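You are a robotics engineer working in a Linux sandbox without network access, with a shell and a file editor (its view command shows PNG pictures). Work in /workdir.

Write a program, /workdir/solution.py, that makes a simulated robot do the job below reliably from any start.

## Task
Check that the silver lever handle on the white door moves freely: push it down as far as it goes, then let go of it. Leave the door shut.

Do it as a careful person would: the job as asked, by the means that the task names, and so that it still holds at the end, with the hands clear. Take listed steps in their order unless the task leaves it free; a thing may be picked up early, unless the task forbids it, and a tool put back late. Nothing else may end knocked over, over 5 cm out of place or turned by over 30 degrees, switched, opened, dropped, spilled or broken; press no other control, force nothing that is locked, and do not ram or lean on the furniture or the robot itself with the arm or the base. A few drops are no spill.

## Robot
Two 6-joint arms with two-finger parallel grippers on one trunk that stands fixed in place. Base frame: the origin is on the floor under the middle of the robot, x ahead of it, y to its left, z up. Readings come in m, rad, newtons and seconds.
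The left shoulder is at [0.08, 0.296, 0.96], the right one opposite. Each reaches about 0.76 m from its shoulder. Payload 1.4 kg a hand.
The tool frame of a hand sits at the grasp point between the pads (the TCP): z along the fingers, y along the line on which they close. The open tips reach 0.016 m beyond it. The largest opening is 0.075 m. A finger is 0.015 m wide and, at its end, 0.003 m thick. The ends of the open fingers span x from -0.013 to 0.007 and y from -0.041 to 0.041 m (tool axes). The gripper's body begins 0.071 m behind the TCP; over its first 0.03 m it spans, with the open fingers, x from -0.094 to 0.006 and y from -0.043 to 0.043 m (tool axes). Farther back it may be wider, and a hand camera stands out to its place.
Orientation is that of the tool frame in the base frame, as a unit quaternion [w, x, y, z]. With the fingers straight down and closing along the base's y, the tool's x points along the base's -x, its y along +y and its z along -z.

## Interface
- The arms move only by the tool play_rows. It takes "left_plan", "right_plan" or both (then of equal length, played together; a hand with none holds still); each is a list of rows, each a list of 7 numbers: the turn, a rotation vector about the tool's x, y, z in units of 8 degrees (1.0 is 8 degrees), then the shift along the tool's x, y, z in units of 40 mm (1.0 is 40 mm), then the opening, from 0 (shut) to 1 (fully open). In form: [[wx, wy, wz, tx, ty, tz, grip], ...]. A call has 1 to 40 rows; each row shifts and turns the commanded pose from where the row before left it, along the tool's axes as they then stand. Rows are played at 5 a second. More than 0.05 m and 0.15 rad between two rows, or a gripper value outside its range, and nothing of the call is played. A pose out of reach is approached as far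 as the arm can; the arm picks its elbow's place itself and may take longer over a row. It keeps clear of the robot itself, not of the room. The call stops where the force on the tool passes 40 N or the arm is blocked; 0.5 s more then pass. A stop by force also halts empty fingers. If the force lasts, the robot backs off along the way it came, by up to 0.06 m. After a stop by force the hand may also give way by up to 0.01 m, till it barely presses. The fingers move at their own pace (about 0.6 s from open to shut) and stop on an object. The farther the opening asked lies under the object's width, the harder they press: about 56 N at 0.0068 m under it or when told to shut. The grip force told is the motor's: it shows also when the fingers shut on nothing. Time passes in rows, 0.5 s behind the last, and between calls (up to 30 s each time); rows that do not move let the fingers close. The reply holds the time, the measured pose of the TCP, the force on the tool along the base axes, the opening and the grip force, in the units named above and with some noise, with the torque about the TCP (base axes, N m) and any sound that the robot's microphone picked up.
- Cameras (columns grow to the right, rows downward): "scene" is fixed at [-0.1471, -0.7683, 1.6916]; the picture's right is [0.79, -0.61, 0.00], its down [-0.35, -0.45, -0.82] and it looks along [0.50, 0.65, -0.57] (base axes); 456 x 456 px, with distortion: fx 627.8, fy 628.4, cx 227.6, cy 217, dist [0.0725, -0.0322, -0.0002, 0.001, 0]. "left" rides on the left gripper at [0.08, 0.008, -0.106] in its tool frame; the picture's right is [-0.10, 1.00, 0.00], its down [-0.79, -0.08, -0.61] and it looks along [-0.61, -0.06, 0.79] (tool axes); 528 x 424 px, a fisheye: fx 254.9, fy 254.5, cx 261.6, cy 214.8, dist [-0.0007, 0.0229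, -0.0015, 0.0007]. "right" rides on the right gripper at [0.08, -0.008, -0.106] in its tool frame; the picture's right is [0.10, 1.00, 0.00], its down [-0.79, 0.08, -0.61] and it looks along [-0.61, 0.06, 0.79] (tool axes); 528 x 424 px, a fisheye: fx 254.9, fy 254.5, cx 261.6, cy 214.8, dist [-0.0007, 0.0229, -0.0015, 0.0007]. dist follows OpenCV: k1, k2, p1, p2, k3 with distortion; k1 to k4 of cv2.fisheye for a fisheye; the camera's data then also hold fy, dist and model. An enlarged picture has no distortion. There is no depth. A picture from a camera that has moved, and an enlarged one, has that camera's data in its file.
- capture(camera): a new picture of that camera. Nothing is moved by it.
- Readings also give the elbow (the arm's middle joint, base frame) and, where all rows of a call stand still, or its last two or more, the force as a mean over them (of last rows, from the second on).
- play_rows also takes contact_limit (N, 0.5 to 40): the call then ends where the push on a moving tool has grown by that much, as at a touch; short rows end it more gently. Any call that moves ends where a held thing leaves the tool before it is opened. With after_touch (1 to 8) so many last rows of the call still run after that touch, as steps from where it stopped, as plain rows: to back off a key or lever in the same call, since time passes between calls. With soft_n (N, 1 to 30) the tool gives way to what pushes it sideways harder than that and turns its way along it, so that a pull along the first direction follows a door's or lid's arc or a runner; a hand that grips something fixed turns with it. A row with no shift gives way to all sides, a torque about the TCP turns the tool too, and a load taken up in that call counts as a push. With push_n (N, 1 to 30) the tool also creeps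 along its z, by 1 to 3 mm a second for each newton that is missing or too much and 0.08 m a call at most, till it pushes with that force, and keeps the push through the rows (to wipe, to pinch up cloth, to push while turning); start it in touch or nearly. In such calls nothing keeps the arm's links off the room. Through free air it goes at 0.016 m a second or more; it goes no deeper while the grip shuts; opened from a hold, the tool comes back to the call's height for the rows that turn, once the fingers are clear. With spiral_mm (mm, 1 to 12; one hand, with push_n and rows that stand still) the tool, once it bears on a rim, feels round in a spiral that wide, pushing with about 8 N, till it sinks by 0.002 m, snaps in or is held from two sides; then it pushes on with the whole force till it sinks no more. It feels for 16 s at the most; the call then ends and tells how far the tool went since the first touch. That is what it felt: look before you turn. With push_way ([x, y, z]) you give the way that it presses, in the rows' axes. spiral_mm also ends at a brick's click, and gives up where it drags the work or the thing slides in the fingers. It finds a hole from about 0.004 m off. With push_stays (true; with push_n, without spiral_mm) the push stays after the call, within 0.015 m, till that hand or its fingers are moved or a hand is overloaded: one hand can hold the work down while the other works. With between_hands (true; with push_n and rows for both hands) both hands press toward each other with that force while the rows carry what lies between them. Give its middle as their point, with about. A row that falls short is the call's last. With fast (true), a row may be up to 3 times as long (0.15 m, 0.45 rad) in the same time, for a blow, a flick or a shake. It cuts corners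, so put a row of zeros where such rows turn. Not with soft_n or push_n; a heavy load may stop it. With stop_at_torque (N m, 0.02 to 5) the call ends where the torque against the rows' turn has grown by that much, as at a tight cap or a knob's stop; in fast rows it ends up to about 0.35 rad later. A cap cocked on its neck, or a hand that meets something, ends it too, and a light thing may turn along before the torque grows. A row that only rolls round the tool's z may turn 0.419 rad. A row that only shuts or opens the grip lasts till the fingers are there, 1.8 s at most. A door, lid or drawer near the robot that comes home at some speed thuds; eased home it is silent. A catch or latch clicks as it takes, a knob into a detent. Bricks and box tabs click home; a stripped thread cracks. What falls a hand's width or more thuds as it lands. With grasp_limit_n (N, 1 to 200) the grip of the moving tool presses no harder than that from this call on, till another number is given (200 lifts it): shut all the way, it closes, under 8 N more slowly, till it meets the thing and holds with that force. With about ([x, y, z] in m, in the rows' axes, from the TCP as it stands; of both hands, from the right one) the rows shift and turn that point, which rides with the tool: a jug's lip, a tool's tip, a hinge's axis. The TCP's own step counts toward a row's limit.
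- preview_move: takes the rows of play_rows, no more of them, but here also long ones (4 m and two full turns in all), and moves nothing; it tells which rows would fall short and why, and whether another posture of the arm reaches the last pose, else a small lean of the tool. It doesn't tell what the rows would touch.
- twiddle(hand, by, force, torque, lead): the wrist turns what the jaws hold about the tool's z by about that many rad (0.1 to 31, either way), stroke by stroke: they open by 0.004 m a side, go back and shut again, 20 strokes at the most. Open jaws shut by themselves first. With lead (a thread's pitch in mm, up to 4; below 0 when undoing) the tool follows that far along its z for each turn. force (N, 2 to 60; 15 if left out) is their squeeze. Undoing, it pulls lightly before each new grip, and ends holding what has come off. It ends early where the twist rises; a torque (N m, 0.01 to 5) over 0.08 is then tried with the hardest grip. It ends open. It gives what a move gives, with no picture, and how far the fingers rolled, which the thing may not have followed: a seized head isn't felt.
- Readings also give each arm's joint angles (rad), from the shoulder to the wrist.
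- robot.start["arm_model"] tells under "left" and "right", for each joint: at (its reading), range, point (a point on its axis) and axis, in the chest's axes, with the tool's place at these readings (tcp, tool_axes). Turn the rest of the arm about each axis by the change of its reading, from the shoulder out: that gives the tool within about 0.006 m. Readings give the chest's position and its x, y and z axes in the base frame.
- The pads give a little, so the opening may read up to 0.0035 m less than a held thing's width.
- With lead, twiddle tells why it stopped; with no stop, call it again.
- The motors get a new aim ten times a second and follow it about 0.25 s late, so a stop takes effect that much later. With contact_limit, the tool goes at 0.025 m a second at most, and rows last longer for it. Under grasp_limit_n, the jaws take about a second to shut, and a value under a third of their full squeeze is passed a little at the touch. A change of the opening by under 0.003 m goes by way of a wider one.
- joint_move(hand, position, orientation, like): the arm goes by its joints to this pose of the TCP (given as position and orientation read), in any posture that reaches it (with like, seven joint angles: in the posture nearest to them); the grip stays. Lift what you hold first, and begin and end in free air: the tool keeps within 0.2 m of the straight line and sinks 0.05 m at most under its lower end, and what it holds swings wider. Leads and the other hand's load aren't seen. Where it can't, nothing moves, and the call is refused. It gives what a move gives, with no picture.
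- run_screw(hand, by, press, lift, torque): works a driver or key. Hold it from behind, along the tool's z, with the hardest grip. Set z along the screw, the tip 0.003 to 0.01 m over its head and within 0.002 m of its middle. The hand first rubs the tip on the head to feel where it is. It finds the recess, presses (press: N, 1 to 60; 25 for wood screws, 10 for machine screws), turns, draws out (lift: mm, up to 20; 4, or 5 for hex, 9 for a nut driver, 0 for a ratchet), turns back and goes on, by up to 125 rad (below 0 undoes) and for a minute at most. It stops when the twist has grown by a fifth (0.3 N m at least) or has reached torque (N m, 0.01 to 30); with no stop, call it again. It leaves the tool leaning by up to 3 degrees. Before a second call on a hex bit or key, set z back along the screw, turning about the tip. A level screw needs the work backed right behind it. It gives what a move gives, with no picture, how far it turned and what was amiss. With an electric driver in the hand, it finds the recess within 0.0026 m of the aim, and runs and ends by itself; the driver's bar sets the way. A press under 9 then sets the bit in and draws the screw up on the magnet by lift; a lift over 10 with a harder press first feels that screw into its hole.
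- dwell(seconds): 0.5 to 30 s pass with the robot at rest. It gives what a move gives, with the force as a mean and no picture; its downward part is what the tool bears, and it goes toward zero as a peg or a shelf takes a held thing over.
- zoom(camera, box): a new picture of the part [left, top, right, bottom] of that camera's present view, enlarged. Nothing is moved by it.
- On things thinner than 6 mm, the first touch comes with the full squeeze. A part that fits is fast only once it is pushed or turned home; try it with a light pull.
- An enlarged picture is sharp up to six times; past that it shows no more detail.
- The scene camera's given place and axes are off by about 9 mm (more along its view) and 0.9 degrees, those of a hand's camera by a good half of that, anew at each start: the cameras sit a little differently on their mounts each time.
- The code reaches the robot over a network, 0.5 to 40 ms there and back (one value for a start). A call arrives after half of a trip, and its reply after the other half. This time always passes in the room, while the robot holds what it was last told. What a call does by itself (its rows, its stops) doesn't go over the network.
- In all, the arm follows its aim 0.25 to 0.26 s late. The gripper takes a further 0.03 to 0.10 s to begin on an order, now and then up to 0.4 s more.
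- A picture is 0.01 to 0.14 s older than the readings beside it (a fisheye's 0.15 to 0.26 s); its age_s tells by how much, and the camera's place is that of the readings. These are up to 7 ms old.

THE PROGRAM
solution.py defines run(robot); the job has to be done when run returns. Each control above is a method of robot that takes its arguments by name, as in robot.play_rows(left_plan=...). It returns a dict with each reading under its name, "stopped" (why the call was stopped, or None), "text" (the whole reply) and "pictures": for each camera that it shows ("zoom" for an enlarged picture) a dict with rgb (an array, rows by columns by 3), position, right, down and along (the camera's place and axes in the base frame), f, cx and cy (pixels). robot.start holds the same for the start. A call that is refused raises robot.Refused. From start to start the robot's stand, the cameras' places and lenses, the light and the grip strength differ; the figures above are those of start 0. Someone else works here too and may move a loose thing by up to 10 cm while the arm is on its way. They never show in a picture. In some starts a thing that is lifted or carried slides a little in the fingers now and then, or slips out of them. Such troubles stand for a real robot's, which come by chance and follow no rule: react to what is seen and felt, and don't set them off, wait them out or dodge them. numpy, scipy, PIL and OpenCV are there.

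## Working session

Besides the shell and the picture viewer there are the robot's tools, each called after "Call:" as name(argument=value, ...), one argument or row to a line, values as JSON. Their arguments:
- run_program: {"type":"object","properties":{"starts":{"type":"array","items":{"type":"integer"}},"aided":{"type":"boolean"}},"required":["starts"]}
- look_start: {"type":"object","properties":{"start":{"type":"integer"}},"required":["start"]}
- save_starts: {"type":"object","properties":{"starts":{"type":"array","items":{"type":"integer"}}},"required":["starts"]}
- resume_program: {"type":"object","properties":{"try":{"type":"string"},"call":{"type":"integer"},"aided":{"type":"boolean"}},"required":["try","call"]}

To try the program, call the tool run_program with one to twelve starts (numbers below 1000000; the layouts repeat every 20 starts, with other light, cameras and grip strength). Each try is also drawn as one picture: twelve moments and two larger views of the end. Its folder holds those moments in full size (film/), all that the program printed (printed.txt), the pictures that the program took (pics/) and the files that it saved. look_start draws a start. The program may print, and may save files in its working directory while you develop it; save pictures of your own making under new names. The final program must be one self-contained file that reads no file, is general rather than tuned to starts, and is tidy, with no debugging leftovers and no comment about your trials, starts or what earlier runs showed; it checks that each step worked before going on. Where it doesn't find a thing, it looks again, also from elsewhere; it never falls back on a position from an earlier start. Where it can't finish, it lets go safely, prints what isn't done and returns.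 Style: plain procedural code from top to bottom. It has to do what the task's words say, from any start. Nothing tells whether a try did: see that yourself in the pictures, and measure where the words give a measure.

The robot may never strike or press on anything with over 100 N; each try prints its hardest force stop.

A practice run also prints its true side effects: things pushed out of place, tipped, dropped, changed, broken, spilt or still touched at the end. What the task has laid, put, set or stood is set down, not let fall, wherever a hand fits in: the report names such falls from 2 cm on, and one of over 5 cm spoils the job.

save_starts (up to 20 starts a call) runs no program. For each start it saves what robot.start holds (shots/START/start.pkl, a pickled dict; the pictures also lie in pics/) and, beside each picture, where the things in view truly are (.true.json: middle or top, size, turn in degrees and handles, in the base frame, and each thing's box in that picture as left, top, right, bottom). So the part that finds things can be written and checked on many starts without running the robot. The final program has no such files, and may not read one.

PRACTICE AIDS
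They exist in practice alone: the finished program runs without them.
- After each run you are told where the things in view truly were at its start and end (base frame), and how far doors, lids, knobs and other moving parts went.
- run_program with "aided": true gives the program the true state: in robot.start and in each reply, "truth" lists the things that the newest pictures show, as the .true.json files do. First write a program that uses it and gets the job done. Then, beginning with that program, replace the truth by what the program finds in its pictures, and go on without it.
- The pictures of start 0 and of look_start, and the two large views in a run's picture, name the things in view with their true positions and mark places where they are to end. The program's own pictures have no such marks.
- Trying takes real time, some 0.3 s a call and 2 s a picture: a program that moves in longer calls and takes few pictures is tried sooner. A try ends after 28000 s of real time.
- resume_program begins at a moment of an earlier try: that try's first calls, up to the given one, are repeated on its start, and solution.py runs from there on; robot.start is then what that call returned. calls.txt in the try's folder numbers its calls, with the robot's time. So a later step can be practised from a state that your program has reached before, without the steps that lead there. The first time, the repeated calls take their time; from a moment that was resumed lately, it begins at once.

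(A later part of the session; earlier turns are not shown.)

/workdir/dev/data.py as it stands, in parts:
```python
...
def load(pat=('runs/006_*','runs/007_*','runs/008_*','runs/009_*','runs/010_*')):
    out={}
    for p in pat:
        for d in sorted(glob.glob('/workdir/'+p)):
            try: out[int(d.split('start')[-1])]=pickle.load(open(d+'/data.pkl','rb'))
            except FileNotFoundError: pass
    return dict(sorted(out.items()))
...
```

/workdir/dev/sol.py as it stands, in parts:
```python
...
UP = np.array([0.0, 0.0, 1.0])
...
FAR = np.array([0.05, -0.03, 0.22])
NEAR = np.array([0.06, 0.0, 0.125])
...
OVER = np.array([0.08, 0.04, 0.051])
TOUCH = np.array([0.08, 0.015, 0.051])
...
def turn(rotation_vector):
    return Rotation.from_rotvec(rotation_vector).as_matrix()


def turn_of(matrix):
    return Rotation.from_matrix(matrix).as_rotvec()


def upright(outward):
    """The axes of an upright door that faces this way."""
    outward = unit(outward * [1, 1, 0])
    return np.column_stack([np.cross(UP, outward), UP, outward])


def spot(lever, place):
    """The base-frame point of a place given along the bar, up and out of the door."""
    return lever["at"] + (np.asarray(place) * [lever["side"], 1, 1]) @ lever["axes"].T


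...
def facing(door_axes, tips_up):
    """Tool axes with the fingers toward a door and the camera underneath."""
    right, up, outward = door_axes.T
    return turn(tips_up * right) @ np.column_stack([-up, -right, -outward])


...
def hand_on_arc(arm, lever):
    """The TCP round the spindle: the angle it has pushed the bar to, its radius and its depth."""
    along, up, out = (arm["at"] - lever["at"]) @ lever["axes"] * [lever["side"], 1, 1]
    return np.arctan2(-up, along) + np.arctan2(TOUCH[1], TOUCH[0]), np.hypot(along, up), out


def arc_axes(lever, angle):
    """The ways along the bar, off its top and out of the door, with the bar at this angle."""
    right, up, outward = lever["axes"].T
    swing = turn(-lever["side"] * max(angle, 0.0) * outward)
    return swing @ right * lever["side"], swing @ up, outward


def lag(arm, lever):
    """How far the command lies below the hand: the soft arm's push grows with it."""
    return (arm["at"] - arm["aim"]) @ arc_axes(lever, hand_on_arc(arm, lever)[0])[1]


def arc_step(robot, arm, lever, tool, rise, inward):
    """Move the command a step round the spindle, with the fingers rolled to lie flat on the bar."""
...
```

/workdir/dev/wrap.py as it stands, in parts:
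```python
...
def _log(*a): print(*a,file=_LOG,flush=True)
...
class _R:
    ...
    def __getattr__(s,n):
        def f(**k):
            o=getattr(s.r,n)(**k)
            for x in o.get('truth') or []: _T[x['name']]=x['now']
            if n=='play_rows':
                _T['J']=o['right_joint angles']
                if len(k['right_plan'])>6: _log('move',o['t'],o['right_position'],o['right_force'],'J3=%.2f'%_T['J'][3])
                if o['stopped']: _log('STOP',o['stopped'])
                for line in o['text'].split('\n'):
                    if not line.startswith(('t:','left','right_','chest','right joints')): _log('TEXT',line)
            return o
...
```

```bash
cd /workdir; cat runs/010_start9/log.txt; echo; cat runs/010_start11/log.txt; cat runs/010_start12/printed.txt; ls dev
```

```text
fit radial q=0.69 ang=-0.0 at [0.7036 0.0675 1.0348] d [-2.2 -6.5 -6.3] rot [1.1 4.3 0. ] side -1
fit zoom q=0.71 ang=-0.0 at [0.7039 0.0669 1.0345] d [-1.5 -6.7 -5.9] rot [ 0.9  4.7 -0.1] side -1
move 8.5 [0.5114, -0.0561, 1.0054] [-2.9, -1.6, 2.5] J3=2.31
fit fisheye q=0.82 ang=0.0 at [0.6996 0.0787 0.9952] d [-10.5 -37.4  -6.1] rot [-0.5 -1.3 -3.4] side -1
fit zoom q=0.84 ang=0.0 at [0.6998 0.079  0.9943] d [-10.6 -38.3  -6.4] rot [-0.6 -1.1 -3.3] side -1
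move 12.2 [0.5662, 0.0339, 1.0025] [-2.5, -2.8, 0.4] J3=1.89
fit fisheye q=0.82 ang=0.0 at [0.6964 0.0815 0.9975] d [-4.7  3.2  0.3] rot [-0.6 -1.1 -0.2] side -1
fit zoom q=0.83 ang=0.0 at [0.6961 0.0818 0.9981] d [-4.8  3.5  0.8] rot [-0.2 -0.1  0.1] side -1
move 15.2 [0.5631, 0.0617, 1.0328] [0.2, -0.1, -2.4] J3=1.79
move 18.1 [0.6041, 0.0997, 1.0498] [-4.1, -4.5, 1.0] J3=1.45
arc -10 in=0.0 a=-15.3 r=87.5 dep=53.3 lag=8.3 Fn=2.1 Fz=0.9 -0.0 0.0 J3=1.45
arc -10 in=-0.0 a=-11.1 r=85.4 dep=52.4 lag=11.6 Fn=-0.8 Fz=2.3 -0.0 -0.0 J3=1.45
arc -10 in=-0.0 a=-11.0 r=85.3 dep=51.3 lag=21.5 Fn=1.9 Fz=3.2 -0.0 -0.0 J3=1.46
arc -10 in=-0.0 a=-10.9 r=85.2 dep=51.3 lag=31.3 Fn=1.7 Fz=3.0 0.0 -0.0 J3=1.47
arc -10 in=-0.0 a=-9.9 r=85.3 dep=50.9 lag=39.9 Fn=2.4 Fz=4.0 1.1 -0.0 J3=1.47
arc -10 in=-0.0 a=-6.2 r=83.6 dep=50.7 lag=44.2 Fn=2.4 Fz=4.4 5.8 -0.0 J3=1.48
arc -10 in=-0.0 a=-2.9 r=82.6 dep=50.8 lag=49.3 Fn=2.8 Fz=4.8 9.7 -0.0 J3=1.48
arc -10 in=-0.0 a=0.9 r=81.0 dep=50.4 lag=53.7 Fn=3.3 Fz=5.4 14.2 -0.0 J3=1.48
arc -10 in=-0.0 a=4.9 r=80.9 dep=50.0 lag=57.9 Fn=3.1 Fz=5.6 18.6 -0.0 J3=1.49
arc -10 in=-0.0 a=9.1 r=80.1 dep=49.8 lag=61.4 Fn=3.2 Fz=5.5 23.3 -0.0 J3=1.49
arc -10 in=-0.0 a=15.3 r=78.4 dep=49.4 lag=61.2 Fn=3.8 Fz=5.8 29.8 0.0 J3=1.49
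arc -10 in=-0.0 a=19.7 r=79.4 dep=48.9 lag=63.9 Fn=5.1 Fz=6.1 33.4 -0.0 J3=1.49
arc -10 in=-0.0 a=23.4 r=77.6 dep=48.8 lag=67.0 Fn=5.4 Fz=6.3 36.5 -0.0 J3=1.48
arc -10 in=-0.0 a=27.3 r=77.6 dep=48.9 lag=69.5 Fn=6.0 Fz=7.3 40.0 -0.0 J3=1.48
arc -10 in=-0.0 a=28.1 r=77.1 dep=48.8 lag=77.8 Fn=6.2 Fz=7.0 40.0 -0.0 J3=1.46
arc -10 in=-0.0 a=29.0 r=78.1 dep=48.7 lag=86.3 Fn=6.2 Fz=8.7 40.0 -0.0 J3=1.45
STOP stopped in row 5 (right hand): the arm was blocked (hand on something outside); the commanded pose is now the measured one
TEXT stops so far: 1
TEXT stopped in row 5 (right hand): the arm was blocked (hand on something outside); the commanded pose is now the measured one
arc -10 in=-0.0 a=11.0 r=84.0 dep=52.9 lag=0.0 Fn=0.8 Fz=0.1 21.3 -0.0 J3=1.42
move 46.7 [0.6073, 0.1096, 0.994] [-4.5, -1.0, 0.9] J3=1.46
TEXT stops so far: 1
arc -10 in=-0.0 a=16.8 r=84.1 dep=45.6 lag=1.8 Fn=3.9 Fz=0.9 27.7 -0.0 J3=1.46
TEXT stops so far: 1
arc -10 in=-0.0 a=17.1 r=84.6 dep=45.4 lag=11.6 Fn=2.3 Fz=3.8 27.2 -0.0 J3=1.46
TEXT stops so far: 1
arc -10 in=-0.0 a=17.5 r=84.4 dep=45.0 lag=21.0 Fn=1.4 Fz=5.5 27.5 -0.0 J3=1.46
TEXT stops so far: 1
arc -10 in=-0.0 a=20.7 r=83.4 dep=44.7 lag=26.5 Fn=3.7 Fz=5.5 31.0 -0.0 J3=1.46
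TEXT stops so far: 1
arc -10 in=-0.0 a=25.6 r=82.1 dep=44.5 lag=29.8 Fn=2.8 Fz=5.4 36.0 -0.0 J3=1.47
TEXT stops so far: 1
arc -10 in=-0.0 a=30.0 r=81.4 dep=44.5 lag=33.7 Fn=1.9 Fz=5.8 40.0 -0.0 J3=1.47
TEXT stops so far: 1
arc -10 in=-0.0 a=30.6 r=81.9 dep=44.4 lag=43.0 Fn=4.2 Fz=5.5 40.0 -0.0 J3=1.47
TEXT stops so far: 1
arc -10 in=-0.0 a=30.6 r=81.5 dep=44.4 lag=52.8 Fn=2.1 Fz=5.0 40.0 -0.0 J3=1.47
TEXT stops so far: 1
arc -10 in=-0.0 a=31.1 r=81.9 dep=44.2 lag=62.3 Fn=9.5 Fz=8.0 40.0 -0.0 J3=1.46
fit fisheye q=0.65 ang=40.3 at [0.7035 0.0744 0.9952] d [10.6 -1.9 -0.1] rot [-0.4  0.1 -0.3] side -1
fit zoom q=0.74 ang=39.0 at [0.7031 0.0742 0.9962] d [10.6 -1.8  0.2] rot [1.2 0.3 0.1] side -1
TEXT stops so far: 1
arc +15 in=1.5 a=30.6 r=82.2 dep=44.0 lag=48.0 Fn=7.2 Fz=4.2 40.0 -0.0 J3=1.46
TEXT stops so far: 1
arc +15 in=1.4 a=30.4 r=82.9 dep=43.2 lag=33.5 Fn=7.9 Fz=3.7 40.0 -0.0 J3=1.46
TEXT stops so far: 1
arc +15 in=0.9 a=30.5 r=84.0 dep=41.9 lag=18.5 Fn=4.8 Fz=2.0 40.0 -0.0 J3=1.46
TEXT stops so far: 1
arc +15 in=0.9 a=30.4 r=84.3 dep=41.7 lag=3.7 Fn=2.5 Fz=1.4 40.0 -0.0 J3=1.45
TEXT stops so far: 1
arc +15 in=0.8 a=27.5 r=86.1 dep=40.6 lag=-7.2 Fn=1.3 Fz=0.8 36.8 -0.0 J3=1.44
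TEXT stops so far: 1
arc +15 in=0.8 a=20.2 r=88.8 dep=38.7 lag=-12.1 Fn=3.3 Fz=0.2 29.2 -0.0 J3=1.42
TEXT stops so far: 1
arc +15 in=0.6 a=11.8 r=90.7 dep=36.2 lag=-15.5 Fn=0.3 Fz=-0.5 21.2 -0.0 J3=1.39
TEXT stops so far: 1
arc +15 in=1.0 a=2.5 r=90.6 dep=33.4 lag=-17.8 Fn=0.8 Fz=-1.4 12.9 -0.0 J3=1.34
TEXT stops so far: 1
arc +15 in=0.9 a=-8.5 r=88.5 dep=32.0 lag=-17.1 Fn=1.1 Fz=-1.1 3.4 -0.0 J3=1.29
TEXT heard: thud
TEXT stops so far: 1
arc +15 in=0.0 a=-13.1 r=84.8 dep=31.1 lag=-26.9 Fn=0.9 Fz=-0.6 -0.0 -0.0 J3=1.25
TEXT stops so far: 1
arc +15 in=0.0 a=-15.2 r=79.3 dep=31.1 lag=-41.5 Fn=0.2 Fz=-3.5 -0.0 -0.0 J3=1.21
move 80.6 [0.572, 0.0539, 1.0502] [3.0, 3.5, -1.2] J3=1.69
TEXT stops so far: 1
move 82.9 [0.5732, 0.0375, 0.9916] [-0.7, 1.6, 1.5] J3=1.83
TEXT stops so far: 1
fit fisheye q=0.78 ang=0.7 at [0.6963 0.0775 0.9981] d [3.2 0.2 2.8] rot [-0.2 -0.2 -0.1] side -1
fit zoom q=0.80 ang=0.6 at [0.6962 0.078  0.9985] d [2.9 0.5 2.7] rot [-0.3  0.1  0.2] side -1
move 86.5 [0.508, -0.0385, 0.9581] [2.2, 0.7, -2.6] J3=2.30
TEXT stops so far: 1
move 91.4 [0.3882, -0.2996, 0.8976] [-4.4, -0.1, -1.2] J3=1.54
TEXT stops so far: 1

fit radial q=0.68 ang=-0.0 at [0.7335 0.0357 1.0267] d [ -5.6 -43.5 -32.6] rot [0.8 7.1 0.2] side -1
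fit zoom q=0.69 ang=-0.0 at [0.734  0.0359 1.026 ] d [ -5.4 -44.1 -33.2] rot [0.5 7.1 0.5] side -1
move 8.1 [0.5433, -0.089, 0.9965] [-2.7, -1.1, 1.5] J3=2.21
fit fisheye q=0.80 ang=0.0 at [0.6933 0.0461 1.078 ] d [-30.9  51.3  13.8] rot [ 6.2 -1.7  4.6] side -1
fit zoom q=0.84 ang=-0.0 at [0.6928 0.0466 1.0785] d [-31.3  51.7  14.2] rot [ 5.9 -1.5  4.8] side -1
move 12.1 [0.5603, 0.0006, 1.0643] [-3.1, -1.5, 0.7] J3=1.96
fit fisheye q=0.79 ang=0.0 at [0.6969 0.0455 1.0783] d [ 3.3 -0.1 -2.3] rot [ 1.   0.1 -1.3] side -1
fit zoom q=0.78 ang=0.0 at [0.6967 0.0458 1.0785] d [ 3.   0.1 -2.3] rot [ 0.9  0.2 -1.2] side -1
move 17.8 [0.598, 0.0628, 1.1125] [-4.8, -2.5, -0.5] J3=1.54
arc -10 in=0.0 a=-15.6 r=88.4 dep=52.9 lag=9.1 Fn=1.0 Fz=2.7 -0.0 0.0 J3=1.54
arc -10 in=-0.0 a=-8.7 r=84.4 dep=52.9 lag=7.9 Fn=0.4 Fz=1.5 -0.0 0.0 J3=1.56
arc -10 in=-0.0 a=-2.6 r=82.1 dep=53.4 lag=8.8 Fn=-0.1 Fz=1.3 -0.0 0.0 J3=1.58
arc -10 in=-0.0 a=4.4 r=80.3 dep=52.8 lag=8.7 Fn=-0.7 Fz=1.5 -0.0 0.0 J3=1.60
arc -10 in=-0.0 a=7.1 r=78.9 dep=53.5 lag=14.6 Fn=-0.2 Fz=2.3 -0.0 0.0 J3=1.61
arc -10 in=-0.0 a=7.7 r=79.3 dep=53.8 lag=23.9 Fn=0.1 Fz=3.8 0.0 -0.0 J3=1.62
arc -10 in=-0.0 a=8.3 r=79.5 dep=54.8 lag=33.0 Fn=0.7 Fz=3.1 0.1 -0.0 J3=1.63
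arc -10 in=-0.0 a=11.8 r=80.3 dep=55.3 lag=37.9 Fn=0.6 Fz=5.4 3.6 -0.0 J3=1.64
arc -10 in=-0.0 a=16.3 r=80.4 dep=55.6 lag=41.1 Fn=3.0 Fz=4.0 8.2 -0.0 J3=1.65
arc -10 in=-0.0 a=21.5 r=81.0 dep=54.9 lag=43.0 Fn=3.8 Fz=4.5 13.6 -0.0 J3=1.65
arc -10 in=-0.0 a=27.0 r=81.2 dep=54.9 lag=44.1 Fn=5.0 Fz=4.6 19.2 -0.0 J3=1.65
arc -10 in=-0.0 a=32.2 r=82.2 dep=55.4 lag=45.5 Fn=6.6 Fz=5.6 24.2 -0.0 J3=1.66
arc -10 in=-0.1 a=37.7 r=82.9 dep=55.8 lag=46.0 Fn=9.2 Fz=5.2 29.9 -0.0 J3=1.66
arc -10 in=-0.5 a=42.8 r=84.2 dep=56.2 lag=47.2 Fn=9.6 Fz=5.0 35.0 -0.0 J3=1.65
arc -10 in=-0.5 a=47.5 r=85.2 dep=56.5 lag=48.9 Fn=13.1 Fz=5.1 40.0 -0.0 J3=1.64
arc -10 in=-1.1 a=48.0 r=85.9 dep=57.1 lag=58.1 Fn=13.8 Fz=5.2 40.0 -0.0 J3=1.63
arc -10 in=-1.2 a=48.4 r=85.9 dep=57.6 lag=67.3 Fn=17.4 Fz=6.8 40.0 -0.0 J3=1.62
arc -10 in=-1.7 a=48.9 r=85.9 dep=58.6 lag=76.4 Fn=14.2 Fz=5.9 40.0 -0.0 J3=1.61
fit fisheye q=0.75 ang=41.2 at [0.6847 0.034  1.0627] d [ -1.2 -12.6  18.8] rot [-0.3  0.4 -1.1] side -1
fit zoom q=0.79 ang=41.3 at [0.6845 0.034  1.0627] d [ -1.3 -12.5  19.2] rot [-0.1  0.7 -1.3] side -1
arc +15 in=1.2 a=47.5 r=85.9 dep=57.5 lag=63.7 Fn=7.0 Fz=1.9 40.0 -0.0 J3=1.61
arc +15 in=1.9 a=46.9 r=85.7 dep=55.1 lag=49.8 Fn=5.8 Fz=1.4 40.0 -0.0 J3=1.62
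arc +15 in=1.7 a=46.1 r=86.1 dep=52.2 lag=36.1 Fn=1.0 Fz=0.6 40.0 -0.0 J3=1.63
arc +15 in=2.0 a=43.3 r=86.2 dep=50.5 lag=25.5 Fn=1.2 Fz=-0.1 37.5 -0.0 J3=1.64
arc +15 in=1.6 a=35.2 r=86.3 dep=48.9 lag=22.8 Fn=-0.4 Fz=0.0 29.5 -0.0 J3=1.64
arc +15 in=1.8 a=28.2 r=85.0 dep=48.3 lag=18.0 Fn=0.6 Fz=-0.6 22.2 0.0 J3=1.63
arc +15 in=1.5 a=21.8 r=84.2 dep=47.3 lag=12.1 Fn=0.8 Fz=0.3 15.9 0.0 J3=1.62
arc +15 in=1.3 a=14.7 r=84.8 dep=45.8 lag=7.5 Fn=1.3 Fz=-1.3 9.2 -0.0 J3=1.61
arc +15 in=1.1 a=8.4 r=85.7 dep=44.1 lag=1.9 Fn=1.5 Fz=-2.2 2.8 -0.0 J3=1.58
TEXT heard: thud
arc +15 in=0.9 a=6.0 r=87.1 dep=41.6 lag=-9.4 Fn=0.2 Fz=-1.6 -0.0 -0.0 J3=1.55
arc +15 in=1.0 a=-0.4 r=88.6 dep=39.2 lag=-14.9 Fn=0.1 Fz=-2.5 -0.0 -0.0 J3=1.51
arc +15 in=0.0 a=-10.7 r=91.7 dep=39.2 lag=-13.4 Fn=-0.4 Fz=-3.6 -0.0 -0.0 J3=1.47
arc +15 in=0.0 a=-18.4 r=97.7 dep=39.2 lag=-14.4 Fn=0.6 Fz=-1.7 -0.0 -0.0 J3=1.44
move 69.8 [0.5498, 0.0217, 1.1208] [4.3, 2.0, 0.1] J3=1.85
move 72.1 [0.5653, 0.0028, 1.0654] [-1.1, 0.3, 2.2] J3=1.93
fit fisheye q=0.79 ang=0.1 at [0.6983 0.042  1.0773] d [ 3.5 -1.1  1.6] rot [ 0.2  0.1 -0. ] side -1
fit zoom q=0.80 ang=0.4 at [0.6981 0.0421 1.0776] d [ 3.2 -0.6  1.6] rot [-0.2  0.  -0.1] side -1
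move 75.5 [0.5118, -0.0723, 1.012] [5.4, 2.3, -2.1] J3=2.34
move 80.8 [0.3973, -0.2994, 0.8847] [-4.5, 0.3, -0.4] J3=1.64
The lever went down to its stop, at about 26 degrees.
Done: the lever moves freely and is back up; the door is shut.
base.py
cal.py
collect.py
data.py
fits.pkl
init.py
init2.py
mont.py
sol.py
t1.out
t1.py
t2.py
t3.py
vis.py
wrap.py
```

```bash
cd /workdir; python3 -c "
import pickle,numpy as np
s=pickle.load(open('shots/0/start.pkl','rb'))
import pprint
pprint.pprint(s['arm_model'])
print([k for k in s])
"; cat shots/0/pics/*scene*.true.json; ls shots/0 shots/0/pics
```

```text
{'left': {'at': [0.20403, 0.45937, 0.0, 1.63485, 1.04336, 1.57778, 0.2042],
          'axis': [[0.0, 0.0, -1.0],
                   [0.2026, 0.9793, 0.0],
                   [0.0, 0.0, 0.0],
                   [0.2026, 0.9793, 0.0],
                   [0.2026, 0.9793, 0.0],
                   [0.9793, -0.2026, 0.004],
                   [-0.0054, -0.0059, 1.0]],
          'point': [[0.06, 0.3, -0.0409],
                    [0.0796, 0.2959, 0.0],
                    [0.0796, 0.2959, 0.0],
                    [0.1942, 0.2722, 0.2366],
                    [0.4314, 0.2231, 0.1662],
                    [0.4703, 0.2151, 0.0923],
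                    [0.4318, 0.2233, 0.0569]],
          'range': [[-2.58309, 3.01942],
                    [-1.53589, 2.05949],
                    [0.0, 0.0],
                    [0.03491, 3.05433],
                    [-1.53589, 1.53589],
                    [0.03491, 3.10669],
                    [-2.05949, 2.05949]],
          'slides': [False, False, False, False, False, False, False],
          'tcp': [0.3886, 0.2241, -0.0744],
          'tool_axes': [[-1.0, -0.0001, -0.0054],
                        [-0.0001, 1.0, 0.0059],
                        [0.0054, 0.0059, -1.0]]},
 'right': {'at': [0.00506, 0.46792, 0.0, 1.62822, 1.04039, 1.56277, -0.00506],
           'axis': [[0.0, 0.0, 1.0],
                    [-0.0051, 1.0, 0.0],
                    [0.0, 0.0, 0.0],
                    [-0.0051, 1.0, 0.0],
                    [-0.0051, 1.0, 0.0],
                    [-1.0, -0.0051, -0.005],
                    [0.0049, 0.008, -1.0]],
           'point': [[0.06, -0.3, -0.0409],
                     [0.08, -0.2999, 0.0],
                     [0.08, -0.2999, 0.0],
                     [0.1991, -0.2993, 0.2356],
                     [0.4411, -0.298, 0.1647],
                     [0.481, -0.2978, 0.0909],
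                     [0.4417, -0.2978, 0.0554]],
           'range': [[-2.58309, 3.01942],
                     [-1.53589, 2.05949],
                     [0.0, 0.0],
                     [0.03491, 3.05433],
                     [-1.53589, 1.53589],
                     [0.03491, 3.10669],
                     [-2.05949, 2.05949]],
           'slides': [False, False, False, False, False, False, False],
           'tcp': [0.3983, -0.2972, -0.0759],
           'tool_axes': [[-0.9999, -0.0101, -0.005],
                         [-0.0102, 0.9999, 0.0079],
                         [0.0049, 0.008, -1.0]]}}
['stopped', 'text', 't', 'left_position', 'left_orientation', 'left_force', 'left_torque', 'left_gripper_width', 'left_grip_force', 'left_joint angles', 'left_elbow', 'right_position', 'right_orientation', 'right_force', 'right_torque', 'right_gripper_width', 'right_grip_force', 'right_joint angles', 'right_elbow', 'chest position', 'chest axes', 'pictures', 'arm_model']
{"time_s": 0.0, "things": [{"name": "door lever", "centre": [0.675, 0.125, 1.021], "handles": [[0.598, 0.092, 1.022]], "moves": "turns", "axis": [-0.71, -0.71, 0.0], "pivot": [0.689, 0.083, 1.02], "now": -0.0, "shut_open": [0.0, 40.0], "box": [231, 154, 293, 175]}, {"name": "door", "centre": [0.471, 0.33, 0.999], "handles": [[0.607, 0.081, 0.978]], "moves": "turns", "axis": [0.0, 0.0, -1.0], "pivot": [0.177, 0.59, 1.0], "now": 0.0, "shut_open": [0.0, 100.0], "box": [-14, -25, 336, 449]}]}shots/0:
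pics
start.pkl

shots/0/pics:
000_left.json
000_left.png
000_left.true.json
000_right.json
000_right.png
000_right.true.json
000_scene.json
000_scene.png
000_scene.true.json
```

View /workdir/runs/010_start12/film.png

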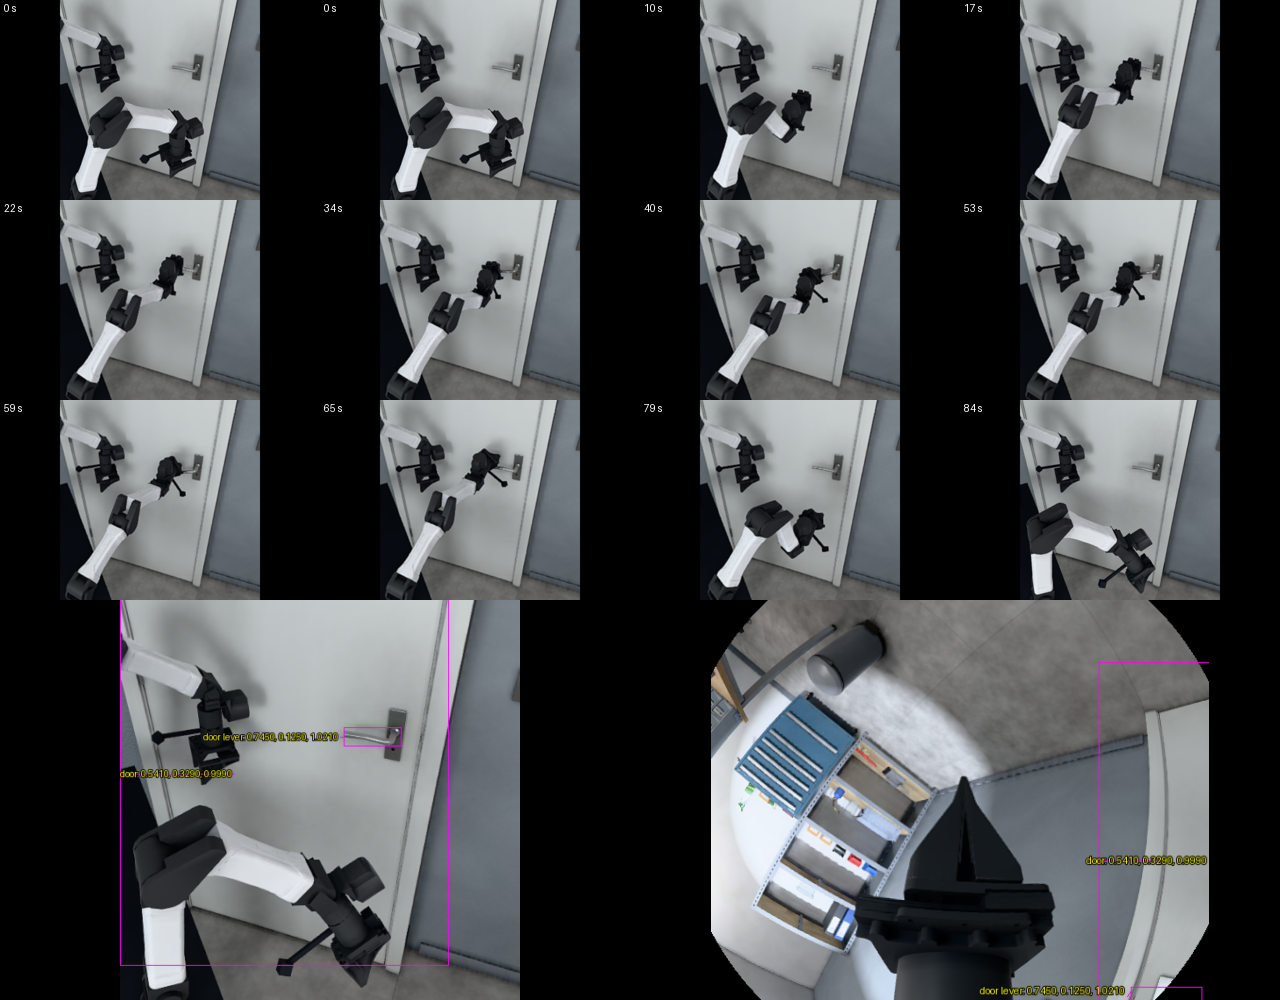

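```bash
cd /workdir; cat > dev/ik.py <<'E'
import pickle,numpy as np,sys
sys.path.insert(0,'dev')
from sol import *
from scipy.optimize import least_squares
M=pickle.load(open('shots/0/start.pkl','rb'))['arm_model']
def fk(h,q):
    m=M[h]; R=np.eye(3); t=np.zeros(3); pts=[]; axs=[]
    for i in range(7):
        a=np.array(m['axis'][i]); p=np.array(m['point'][i])
        pts.append(R@p+t+[0,0,.96]); axs.append(R@a)
        r=turn(a*(q[i]-m['at'][i]))
        t=t+R@(p-r@p); R=R@r
    return R@m['tcp']+t+[0,0,.96],R@np.array(m['tool_axes']),np.array(pts),np.array(axs)
def ik(h,p,A):
    idx=[0,1,3,4,5,6]; rg=np.array(M[h]['range'])[idx]
    def full(x): q=np.zeros(7); q[idx]=x; return q
    def f(x):
        pp,R,_,_=fk(h,full(x)); return np.r_[pp-p,0.2*turn_of(R.T@A)]
    best=min((least_squares(f,x0,bounds=rg.T) for x0 in ([0.3,.5,1.6,-.5,1.57,0],[0.5,.5,1.6,-.5,2.4,0],[0.5,.5,1.6,-.5,0.8,0])),key=lambda r:r.cost)
    return full(best.x),np.linalg.norm(best.fun)
if __name__=='__main__':
    ax=upright(np.array([-1.,-1,0]))
    for h,skews in (('right',[0]),('left',[0,15,25])):
      for skew in skews:
        for at in ([.689,.083,1.02],[.759,.083,1.02],[.79,.06,1.02]):
            L=dict(at=np.array(at),axes=ax,side=-1,angle=0)
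            A=turn(-np.radians(skew)*UP)@facing(ax,np.radians(4))
            out=[]
            for name,pl,ang in (('FAR',FAR,0),('NEAR',NEAR,0),('OVER',OVER,0),('DOWN',np.array([.071,-.04,.051]),40),('CMD',np.array([.035,-.085,.051]),40)):
                AA=turn(np.radians(ang)*ax[:,2])@A
                q,e=ik(h,spot(L,pl),AA)
                pp,R,pts,axs=fk(h,q)
                al,off,outw=arc_axes(L,np.radians(ang))
                arms=np.array([np.cross(axs[i],pp-pts[i])@off for i in (0,1,3,4,5,6)])
                armn=np.array([np.cross(axs[i],pp-pts[i])@outw for i in (0,1,3,4,5,6)])
                kp=np.array([80,80,80,5,5,5.])
                print(h,skew,at,name,'err %.3f'%e,q[[0,1,3,4,5,6]].round(2),'arms',arms.round(2),'c %.1f cn %.1f cross %.1f'%(1e3*(arms**2/kp).sum(),1e3*(armn**2/kp).sum(),1e3*(arms*armn/kp).sum()),'door clr',((pts[[3,4,5]]-L['at'])@ax[:,2]).round(2))
            print()
E
python3 dev/ik.py; python3 -c "
import pickle
for s in (0,9,11,12): 
    d=pickle.load(open(f'/workdir/shots/{s}/start.pkl','rb')); print(d['chest position'],d['left_position'],d['right_position'])
"; head -30 runs/010_start12/calls.txt | cut -c1-250
```

```text
right 0 [0.689, 0.083, 1.02] FAR err 0.000 [ 0.42  0.36  2.32 -1.2   1.21  0.03] arms [ 0.   -0.49 -0.39 -0.23  0.01 -0.  ] c 15.7 cn 0.8 cross -1.9 door clr [0.61 0.46 0.39]
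right 0 [0.689, 0.083, 1.02] NEAR err 0.000 [ 0.52  0.53  1.88 -0.92  1.31  0.02] arms [ 0.   -0.58 -0.45 -0.24  0.   -0.  ] c 17.9 cn 0.6 cross -1.6 door clr [0.57 0.37 0.3 ]
right 0 [0.689, 0.083, 1.02] OVER err 0.000 [ 0.6   0.7   1.42 -0.63  1.38  0.02] arms [ 0.   -0.65 -0.48 -0.24  0.   -0.  ] c 19.7 cn 0.5 cross -1.0 door clr [0.53 0.29 0.22]
right 0 [0.689, 0.083, 1.02] DOWN err 0.000 [ 0.62  0.84  1.55 -0.88  1.35 -0.69] arms [ 0.43 -0.5  -0.33 -0.19 -0.11 -0.  ] c 16.0 cn 0.6 cross -2.2 door clr [0.5  0.29 0.22]
right 0 [0.689, 0.083, 1.02] CMD err 0.000 [ 0.55  0.97  1.51 -0.97  1.28 -0.68] arms [ 0.43 -0.5  -0.31 -0.18 -0.11 -0.  ] c 15.6 cn 0.8 cross -2.6 door clr [0.48 0.29 0.22]

right 0 [0.759, 0.083, 1.02] FAR err 0.000 [ 0.35  0.54  2.02 -1.08  1.14  0.04] arms [ 0.   -0.55 -0.41 -0.23  0.01 -0.  ] c 16.2 cn 0.9 cross -1.7 door clr [0.62 0.46 0.39]
right 0 [0.759, 0.083, 1.02] NEAR err 0.000 [ 0.45  0.74  1.53 -0.78  1.24  0.03] arms [ 0.   -0.64 -0.46 -0.23  0.   -0.  ] c 18.7 cn 0.7 cross -1.4 door clr [0.58 0.36 0.3 ]
right 0 [0.759, 0.083, 1.02] OVER err 0.000 [ 0.53  0.97  0.93 -0.42  1.31  0.02] arms [ 0.   -0.71 -0.49 -0.24  0.   -0.  ] c 20.5 cn 0.5 cross -0.6 door clr [0.53 0.29 0.22]
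right 0 [0.759, 0.083, 1.02] DOWN err 0.000 [ 0.55  1.06  1.11 -0.67  1.28 -0.68] arms [ 0.46 -0.55 -0.35 -0.18 -0.11 -0.  ] c 16.9 cn 0.6 cross -2.3 door clr [0.52 0.29 0.22]
right 0 [0.759, 0.083, 1.02] CMD err 0.000 [ 0.49  1.2   1.03 -0.72  1.22 -0.68] arms [ 0.46 -0.55 -0.34 -0.18 -0.11 -0.  ] c 16.6 cn 0.8 cross -2.8 door clr [0.51 0.29 0.22]

right 0 [0.79, 0.06, 1.02] FAR err 0.000 [ 0.28  0.61  1.91 -1.04  1.07  0.04] arms [ 0.   -0.56 -0.41 -0.22  0.01 -0.  ] c 16.0 cn 1.0 cross -1.6 door clr [0.62 0.45 0.39]
right 0 [0.79, 0.06, 1.02] NEAR err 0.000 [ 0.39  0.81  1.4  -0.73  1.17  0.03] arms [ 0.   -0.65 -0.46 -0.23  0.01 -0.  ] c 18.6 cn 0.8 cross -1.2 door clr [0.58 0.36 0.3 ]
right 0 [0.79, 0.06, 1.02] OVER err 0.000 [ 0.47  1.09  0.72 -0.32  1.25  0.03] arms [ 0.   -0.72 -0.49 -0.23  0.   -0.  ] c 20.5 cn 0.6 cross -0.4 door clr [0.53 0.29 0.22]
right 0 [0.79, 0.06, 1.02] DOWN err 0.000 [ 0.48  1.14  0.95 -0.59  1.22 -0.68] arms [ 0.46 -0.56 -0.35 -0.18 -0.11 -0.  ] c 17.0 cn 0.7 cross -2.4 door clr [0.52 0.29 0.22]
right 0 [0.79, 0.06, 1.02] CMD err 0.000 [ 0.43  1.3   0.83 -0.62  1.16 -0.67] arms [ 0.46 -0.56 -0.35 -0.18 -0.11 -0.  ] c 16.7 cn 0.9 cross -2.9 door clr [0.51 0.29 0.22]

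left 0 [0.689, 0.083, 1.02] FAR err 0.039 [ 0.94  1.08  1.19 -1.54  3.11 -0.85] arms [ 0.   -0.51 -0.28 -0.05 -0.12 -0.  ] c 7.9 cn 3.8 cross -0.3 door clr [0.33 0.36 0.37]
left 0 [0.689, 0.083, 1.02] NEAR err 0.010 [ 0.78  1.08  1.09 -1.54  3.08 -0.94] arms [ 0.   -0.52 -0.29 -0.05 -0.14 -0.  ] c 8.6 cn 3.8 cross -0.7 door clr [0.29 0.29 0.29]
left 0 [0.689, 0.083, 1.02] OVER err 0.000 [ 0.65  0.86  1.27 -1.1   2.98 -0.53] arms [ 0.   -0.53 -0.33 -0.09 -0.09 -0.  ] c 7.8 cn 3.4 cross -0.2 door clr [0.26 0.23 0.22]
left 0 [0.689, 0.083, 1.02] DOWN err 0.000 [ 0.65  1.01  1.4  -1.45  3.03  0.09] arms [-0.15 -0.42 -0.16 -0.09  0.01 -0.  ] c 4.6 cn 3.5 cross -1.0 door clr [0.26 0.23 0.22]
left 0 [0.689, 0.083, 1.02] CMD err 0.000 [ 0.66  1.27  1.07 -1.44  3.04  0.03] arms [-0.15 -0.42 -0.18 -0.09  0.01 -0.  ] c 4.5 cn 4.0 cross -1.1 door clr [0.26 0.23 0.22]

left 0 [0.759, 0.083, 1.02] FAR err 0.022 [ 0.85  1.55  0.24 -1.12  3.11 -0.9 ] arms [ 0.   -0.57 -0.3  -0.05 -0.13 -0.  ] c 9.1 cn 4.5 cross -0.6 door clr [0.36 0.38 0.38]
left 0 [0.759, 0.083, 1.02] NEAR err 0.001 [ 0.71  1.49  0.24 -0.92  3.03 -0.75] arms [ 0.   -0.58 -0.32 -0.07 -0.12 -0.  ] c 9.1 cn 4.4 cross -0.4 door clr [0.32 0.3  0.3 ]
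left 0 [0.759, 0.083, 1.02] OVER err 0.000 [ 0.58  1.13  0.71 -0.64  2.92 -0.36] arms [ 0.   -0.6  -0.36 -0.1  -0.06 -0.  ] c 8.9 cn 4.1 cross -0.0 door clr [0.29 0.23 0.22]
left 0 [0.759, 0.083, 1.02] DOWN err 0.000 [ 0.57  1.17  0.98 -0.95  2.97  0.34] arms [-0.19 -0.48 -0.23 -0.1   0.06 -0.  ] c 6.4 cn 4.2 cross -1.5 door clr [0.29 0.23 0.22]
left 0 [0.759, 0.083, 1.02] CMD err 0.001 [ 0.58  1.63  0.24 -0.67  2.98  0.33] arms [-0.19 -0.47 -0.28 -0.1   0.05 -0.  ] c 6.6 cn 4.7 cross -1.6 door clr [0.28 0.23 0.22]

left 0 [0.79, 0.06, 1.02] FAR err 0.029 [ 0.85  1.46  0.24 -0.34  3.11 -0.2 ] arms [ 0.   -0.59 -0.33 -0.08 -0.03  0.  ] c 7.2 cn 4.8 cross 0.1 door clr [0.36 0.38 0.38]
left 0 [0.79, 0.06, 1.02] NEAR err 0.021 [ 0.7   1.44  0.24 -0.46  2.97 -0.33] arms [ 0.   -0.61 -0.35 -0.1  -0.06  0.  ] c 8.6 cn 4.7 cross 0.0 door clr [0.32 0.3  0.29]
left 0 [0.79, 0.06, 1.02] OVER err 0.018 [ 0.58  1.37  0.24 -0.35  2.86 -0.29] arms [ 0.   -0.62 -0.36 -0.12 -0.05  0.  ] c 9.6 cn 4.4 cross 0.2 door clr [0.29 0.24 0.23]
left 0 [0.79, 0.06, 1.02] DOWN err 0.002 [ 0.58  1.53  0.24 -0.54  2.97  0.37] arms [-0.19 -0.5  -0.3  -0.1   0.06  0.  ] c 7.3 cn 4.7 cross -1.6 door clr [0.29 0.23 0.22]
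left 0 [0.79, 0.06, 1.02] CMD err 0.027 [ 0.58  1.59  0.24 -0.41  2.9   0.56] arms [-0.19 -0.49 -0.29 -0.1   0.09  0.  ] c 7.9 cn 5.1 cross -2.1 door clr [0.29 0.24 0.22]

left 15 [0.689, 0.083, 1.02] FAR err 0.001 [ 0.97  1.    1.35 -1.54  3.03 -0.75] arms [ 0.   -0.51 -0.28 -0.07 -0.11 -0.  ] c 7.8 cn 3.8 cross 0.3 door clr [0.33 0.37 0.38]
left 15 [0.689, 0.083, 1.02] NEAR err 0.000 [ 0.78  0.76  1.55 -1.04  2.86 -0.29] arms [ 0.   -0.52 -0.34 -0.12 -0.05 -0.  ] c 7.9 cn 3.9 cross 0.3 door clr [0.29 0.29 0.29]
left 15 [0.689, 0.083, 1.02] OVER err 0.000 [ 0.62  0.63  1.58 -0.83  2.71 -0.18] arms [ 0.   -0.53 -0.37 -0.14 -0.03 -0.  ] c 9.5 cn 3.7 cross 0.2 door clr [0.26 0.23 0.22]
left 15 [0.689, 0.083, 1.02] DOWN err 0.008 [ 0.62  0.93  1.63 -1.54  2.76  0.18] arms [-0.16 -0.43 -0.17 -0.13  0.03 -0.  ] c 6.7 cn 4.0 cross -1.2 door clr [0.25 0.22 0.22]
left 15 [0.689, 0.083, 1.02] CMD err 0.007 [ 0.63  1.18  1.35 -1.54  2.77  0.14] arms [-0.16 -0.43 -0.17 -0.13  0.02 -0.  ] c 6.6 cn 4.4 cross -1.2 door clr [0.25 0.22 0.22]

left 15 [0.759, 0.083, 1.02] FAR err 0.000 [ 0.86  1.08  1.11 -1.03  2.94 -0.41] arms [ 0.   -0.57 -0.33 -0.1  -0.07 -0.  ] c 8.3 cn 4.6 cross 0.4 door clr [0.36 0.38 0.38]
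left 15 [0.759, 0.083, 1.02] NEAR err 0.000 [ 0.69  0.95  1.18 -0.79  2.78 -0.21] arms [ 0.   -0.59 -0.37 -0.13 -0.04 -0.  ] c 9.7 cn 4.6 cross 0.2 door clr [0.32 0.3  0.29]
left 15 [0.759, 0.083, 1.02] OVER err 0.000 [ 0.55  0.86  1.17 -0.63  2.64 -0.15] arms [ 0.   -0.6  -0.4  -0.15 -0.02 -0.  ] c 11.4 cn 4.4 cross 0.1 door clr [0.29 0.23 0.22]
left 15 [0.759, 0.083, 1.02] DOWN err 0.000 [ 0.55  1.15  1.21 -1.35  2.69  0.18] arms [-0.19 -0.48 -0.23 -0.14  0.03 -0.  ] c 8.3 cn 4.7 cross -1.4 door clr [0.28 0.23 0.22]
left 15 [0.759, 0.083, 1.02] CMD err 0.000 [ 0.56  1.44  0.8  -1.24  2.71  0.16] arms [-0.19 -0.48 -0.25 -0.14  0.03 -0.  ] c 8.3 cn 5.2 cross -1.5 door clr [0.28 0.23 0.22]

left 15 [0.79, 0.06, 1.02] FAR err 0.000 [ 0.85  1.31  0.65 -0.77  2.93 -0.38] arms [ 0.   -0.61 -0.35 -0.1  -0.06 -0.  ] c 9.0 cn 5.3 cross 0.4 door clr [0.36 0.38 0.38]
left 15 [0.79, 0.06, 1.02] NEAR err 0.000 [ 0.69  1.16  0.77 -0.59  2.77 -0.21] arms [ 0.   -0.62 -0.38 -0.13 -0.04 -0.  ] c 10.4 cn 5.2 cross 0.2 door clr [0.32 0.3  0.29]
left 15 [0.79, 0.06, 1.02] OVER err 0.000 [ 0.55  1.08  0.77 -0.44  2.64 -0.15] arms [ 0.   -0.64 -0.41 -0.15 -0.03 -0.  ] c 11.9 cn 4.9 cross 0.2 door clr [0.29 0.23 0.22]
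left 15 [0.79, 0.06, 1.02] DOWN err 0.000 [ 0.55  1.34  0.82 -1.15  2.7   0.18] arms [-0.19 -0.51 -0.27 -0.14  0.03 -0.  ] c 8.9 cn 5.2 cross -1.5 door clr [0.28 0.23 0.22]
left 15 [0.79, 0.06, 1.02] CMD err 0.012 [ 0.56  1.69  0.24 -0.84  2.68  0.25] arms [-0.19 -0.5  -0.32 -0.14  0.04  0.  ] c 9.3 cn 5.8 cross -1.7 door clr [0.28 0.23 0.22]

left 25 [0.689, 0.083, 1.02] FAR err 0.000 [ 0.96  0.79  1.64 -1.16  2.86 -0.29] arms [ 0.   -0.51 -0.32 -0.12 -0.05 -0.  ] c 7.6 cn 4.5 cross 0.7 door clr [0.33 0.36 0.37]
left 25 [0.689, 0.083, 1.02] NEAR err 0.000 [ 0.76  0.65  1.72 -0.97  2.67 -0.16] arms [ 0.   -0.52 -0.36 -0.15 -0.03 -0.  ] c 9.6 cn 4.5 cross 0.3 door clr [0.29 0.28 0.28]
left 25 [0.689, 0.083, 1.02] OVER err 0.000 [ 0.59  0.53  1.72 -0.82  2.51 -0.11] arms [ 0.   -0.53 -0.4  -0.17 -0.02 -0.  ] c 11.6 cn 4.3 cross 0.1 door clr [0.26 0.22 0.21]
left 25 [0.689, 0.083, 1.02] DOWN err 0.020 [ 0.59  0.88  1.75 -1.54  2.58  0.24] arms [-0.16 -0.44 -0.17 -0.16  0.04 -0.  ] c 8.4 cn 4.7 cross -1.4 door clr [0.25 0.21 0.2 ]
left 25 [0.689, 0.083, 1.02] CMD err 0.019 [ 0.6   1.12  1.48 -1.54  2.59  0.22] arms [-0.16 -0.43 -0.18 -0.16  0.04 -0.  ] c 8.3 cn 5.2 cross -1.5 door clr [0.24 0.21 0.2 ]

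left 25 [0.759, 0.083, 1.02] FAR err 0.000 [ 0.85  0.92  1.36 -0.93  2.76 -0.2 ] arms [ 0.   -0.57 -0.36 -0.13 -0.03 -0.  ] c 9.5 cn 5.3 cross 0.5 door clr [0.36 0.37 0.37]
left 25 [0.759, 0.083, 1.02] NEAR err 0.000 [ 0.67  0.83  1.39 -0.8   2.58 -0.13] arms [ 0.   -0.59 -0.39 -0.16 -0.02 -0.  ] c 11.7 cn 5.3 cross 0.2 door clr [0.32 0.29 0.28]
left 25 [0.759, 0.083, 1.02] OVER err 0.000 [ 0.52  0.75  1.35 -0.66  2.43 -0.09] arms [ 0.   -0.6  -0.42 -0.18 -0.02 -0.  ] c 13.6 cn 5.0 cross 0.1 door clr [0.29 0.22 0.21]
left 25 [0.759, 0.083, 1.02] DOWN err 0.000 [ 0.52  1.14  1.33 -1.49  2.5   0.18] arms [-0.19 -0.48 -0.23 -0.17  0.03 -0.  ] c 10.1 cn 5.4 cross -1.2 door clr [0.27 0.22 0.21]
left 25 [0.759, 0.083, 1.02] CMD err 0.000 [ 0.54  1.4   0.97 -1.4   2.51  0.16] arms [-0.19 -0.48 -0.25 -0.17  0.03 -0.  ] c 10.1 cn 5.9 cross -1.4 door clr [0.27 0.22 0.21]

left 25 [0.79, 0.06, 1.02] FAR err 0.000 [ 0.83  1.08  1.05 -0.77  2.75 -0.19] arms [ 0.   -0.61 -0.38 -0.14 -0.03 -0.  ] c 10.4 cn 5.9 cross 0.4 door clr [0.36 0.37 0.37]
left 25 [0.79, 0.06, 1.02] NEAR err 0.000 [ 0.66  0.99  1.07 -0.65  2.58 -0.13] arms [ 0.   -0.63 -0.41 -0.16 -0.02 -0.  ] c 12.4 cn 5.8 cross 0.2 door clr [0.32 0.29 0.28]
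left 25 [0.79, 0.06, 1.02] OVER err 0.000 [ 0.53  0.92  1.04 -0.52  2.44 -0.1 ] arms [ 0.   -0.64 -0.43 -0.18 -0.02 -0.  ] c 14.2 cn 5.6 cross 0.1 door clr [0.29 0.22 0.21]
left 25 [0.79, 0.06, 1.02] DOWN err 0.000 [ 0.53  1.29  1.   -1.32  2.51  0.17] arms [-0.19 -0.51 -0.27 -0.17  0.03 -0.  ] c 10.7 cn 5.9 cross -1.3 door clr [0.28 0.22 0.21]
left 25 [0.79, 0.06, 1.02] CMD err 0.003 [ 0.54  1.74  0.24 -1.    2.51  0.17] arms [-0.19 -0.51 -0.33 -0.17  0.03  0.  ] c 11.1 cn 6.5 cross -1.5 door clr [0.28 0.22 0.21]

[0.0001, 0.0, 0.96] [0.3885, 0.2242, 0.8856] [0.3982, -0.2973, 0.884]
[-0.0, -0.0001, 0.9602] [0.3889, 0.2241, 0.8855] [0.3961, -0.2975, 0.8842]
[0.0001, -0.0, 0.9601] [0.3877, 0.2232, 0.886] [0.3983, -0.3007, 0.8836]
[0.0, -0.0001, 0.9599] [0.3064, 0.3002, 0.8863] [0.3946, -0.2975, 0.8852]
1 0.0 s capture
2 3.8 s capture
3 4.1 s zoom
4 9.6 s play_rows
5 9.6 s capture
6 10.1 s zoom
7 13.6 s play_rows
8 13.6 s capture
9 14.2 s zoom
10 16.6 s play_rows
11 19.5 s play_rows
12 21.0 s play_rows
13 22.5 s play_rows
14 24.0 s play_rows
15 25.5 s play_rows
16 27.0 s play_rows
17 28.5 s play_rows
18 30.0 s play_rows
19 31.5 s play_rows
20 33.0 s play_rows
21 34.5 s play_rows
22 36.0 s play_rows
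23 37.5 s play_rows
24 39.0 s play_rows
25 40.5 s play_rows
26 42.0 s play_rows
27 43.5 s play_rows
28 45.5 s play_rows
29 47.4 s play_rows
30 48.9 s play_rows
```

```bash
cd /workdir; cat > dev/exp1.py <<'E'


_REC=[]
def push_down(robot, arm, lever, tool):
    inward=0.0
    for i in range(60):
        before=dict(arm)
        angle, radius, _ = hand_on_arc(arm, lever)
        step=-0.01 if angle<np.radians(15) else -0.005
        along, off, outward = arc_axes(lever, angle)
        centring = 0.5 * (np.hypot(*TOUCH[:2]) - radius) if angle > 0 else 0.0
        position = arm["aim"] + step * off + centring * along - inward * outward
        rolled = tool @ turn([0, 0, lever["side"] * max(angle, 0.0)])
        ok=arc_step(robot, arm, lever, tool, step, inward)
        _REC.append(dict(aim=position,axes=rolled,ok=ok,reply={k:v for k,v in _T['o'].items() if k!='pictures'},lever=lever))
        if not ok or lag(arm,lever)>0.14: break
        inward = -np.clip(0.0001 * (arm["force"] @ lever["axes"][:, 2] - 6), 0, 0.002)
    _pk.dump((_REC,robot.start['arm_model']),open('rec.pkl','wb'))
    _log(_T['o']['text'])
    _log(robot.preview_move(right_plan=[[0,0,0,0,0,0,0]])['text'])
    _log(robot.preview_move(right_plan=[[0,0,0,0,0,8,0]]))
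    raise SystemExit
E
sed -i "s/            for x in o.get('truth') or \[\]:/            _T['o']=o if n=='play_rows' else _T.get('o')\n            for x in o.get('truth') or []:/" dev/wrap.py
cat >> dev/exp1.py <<'E'
_run2=run
def run(robot):
    try: _run2(robot)
    except SystemExit: pass
E
cat dev/sol.py dev/wrap.py dev/exp1.py > solution.py; grep -n "_T\['o'\]" solution.py
```

```text
480:            _T['o']=o if n=='play_rows' else _T.get('o')
508:        _REC.append(dict(aim=position,axes=rolled,ok=ok,reply={k:v for k,v in _T['o'].items() if k!='pictures'},lever=lever))
512:    _log(_T['o']['text'])
```

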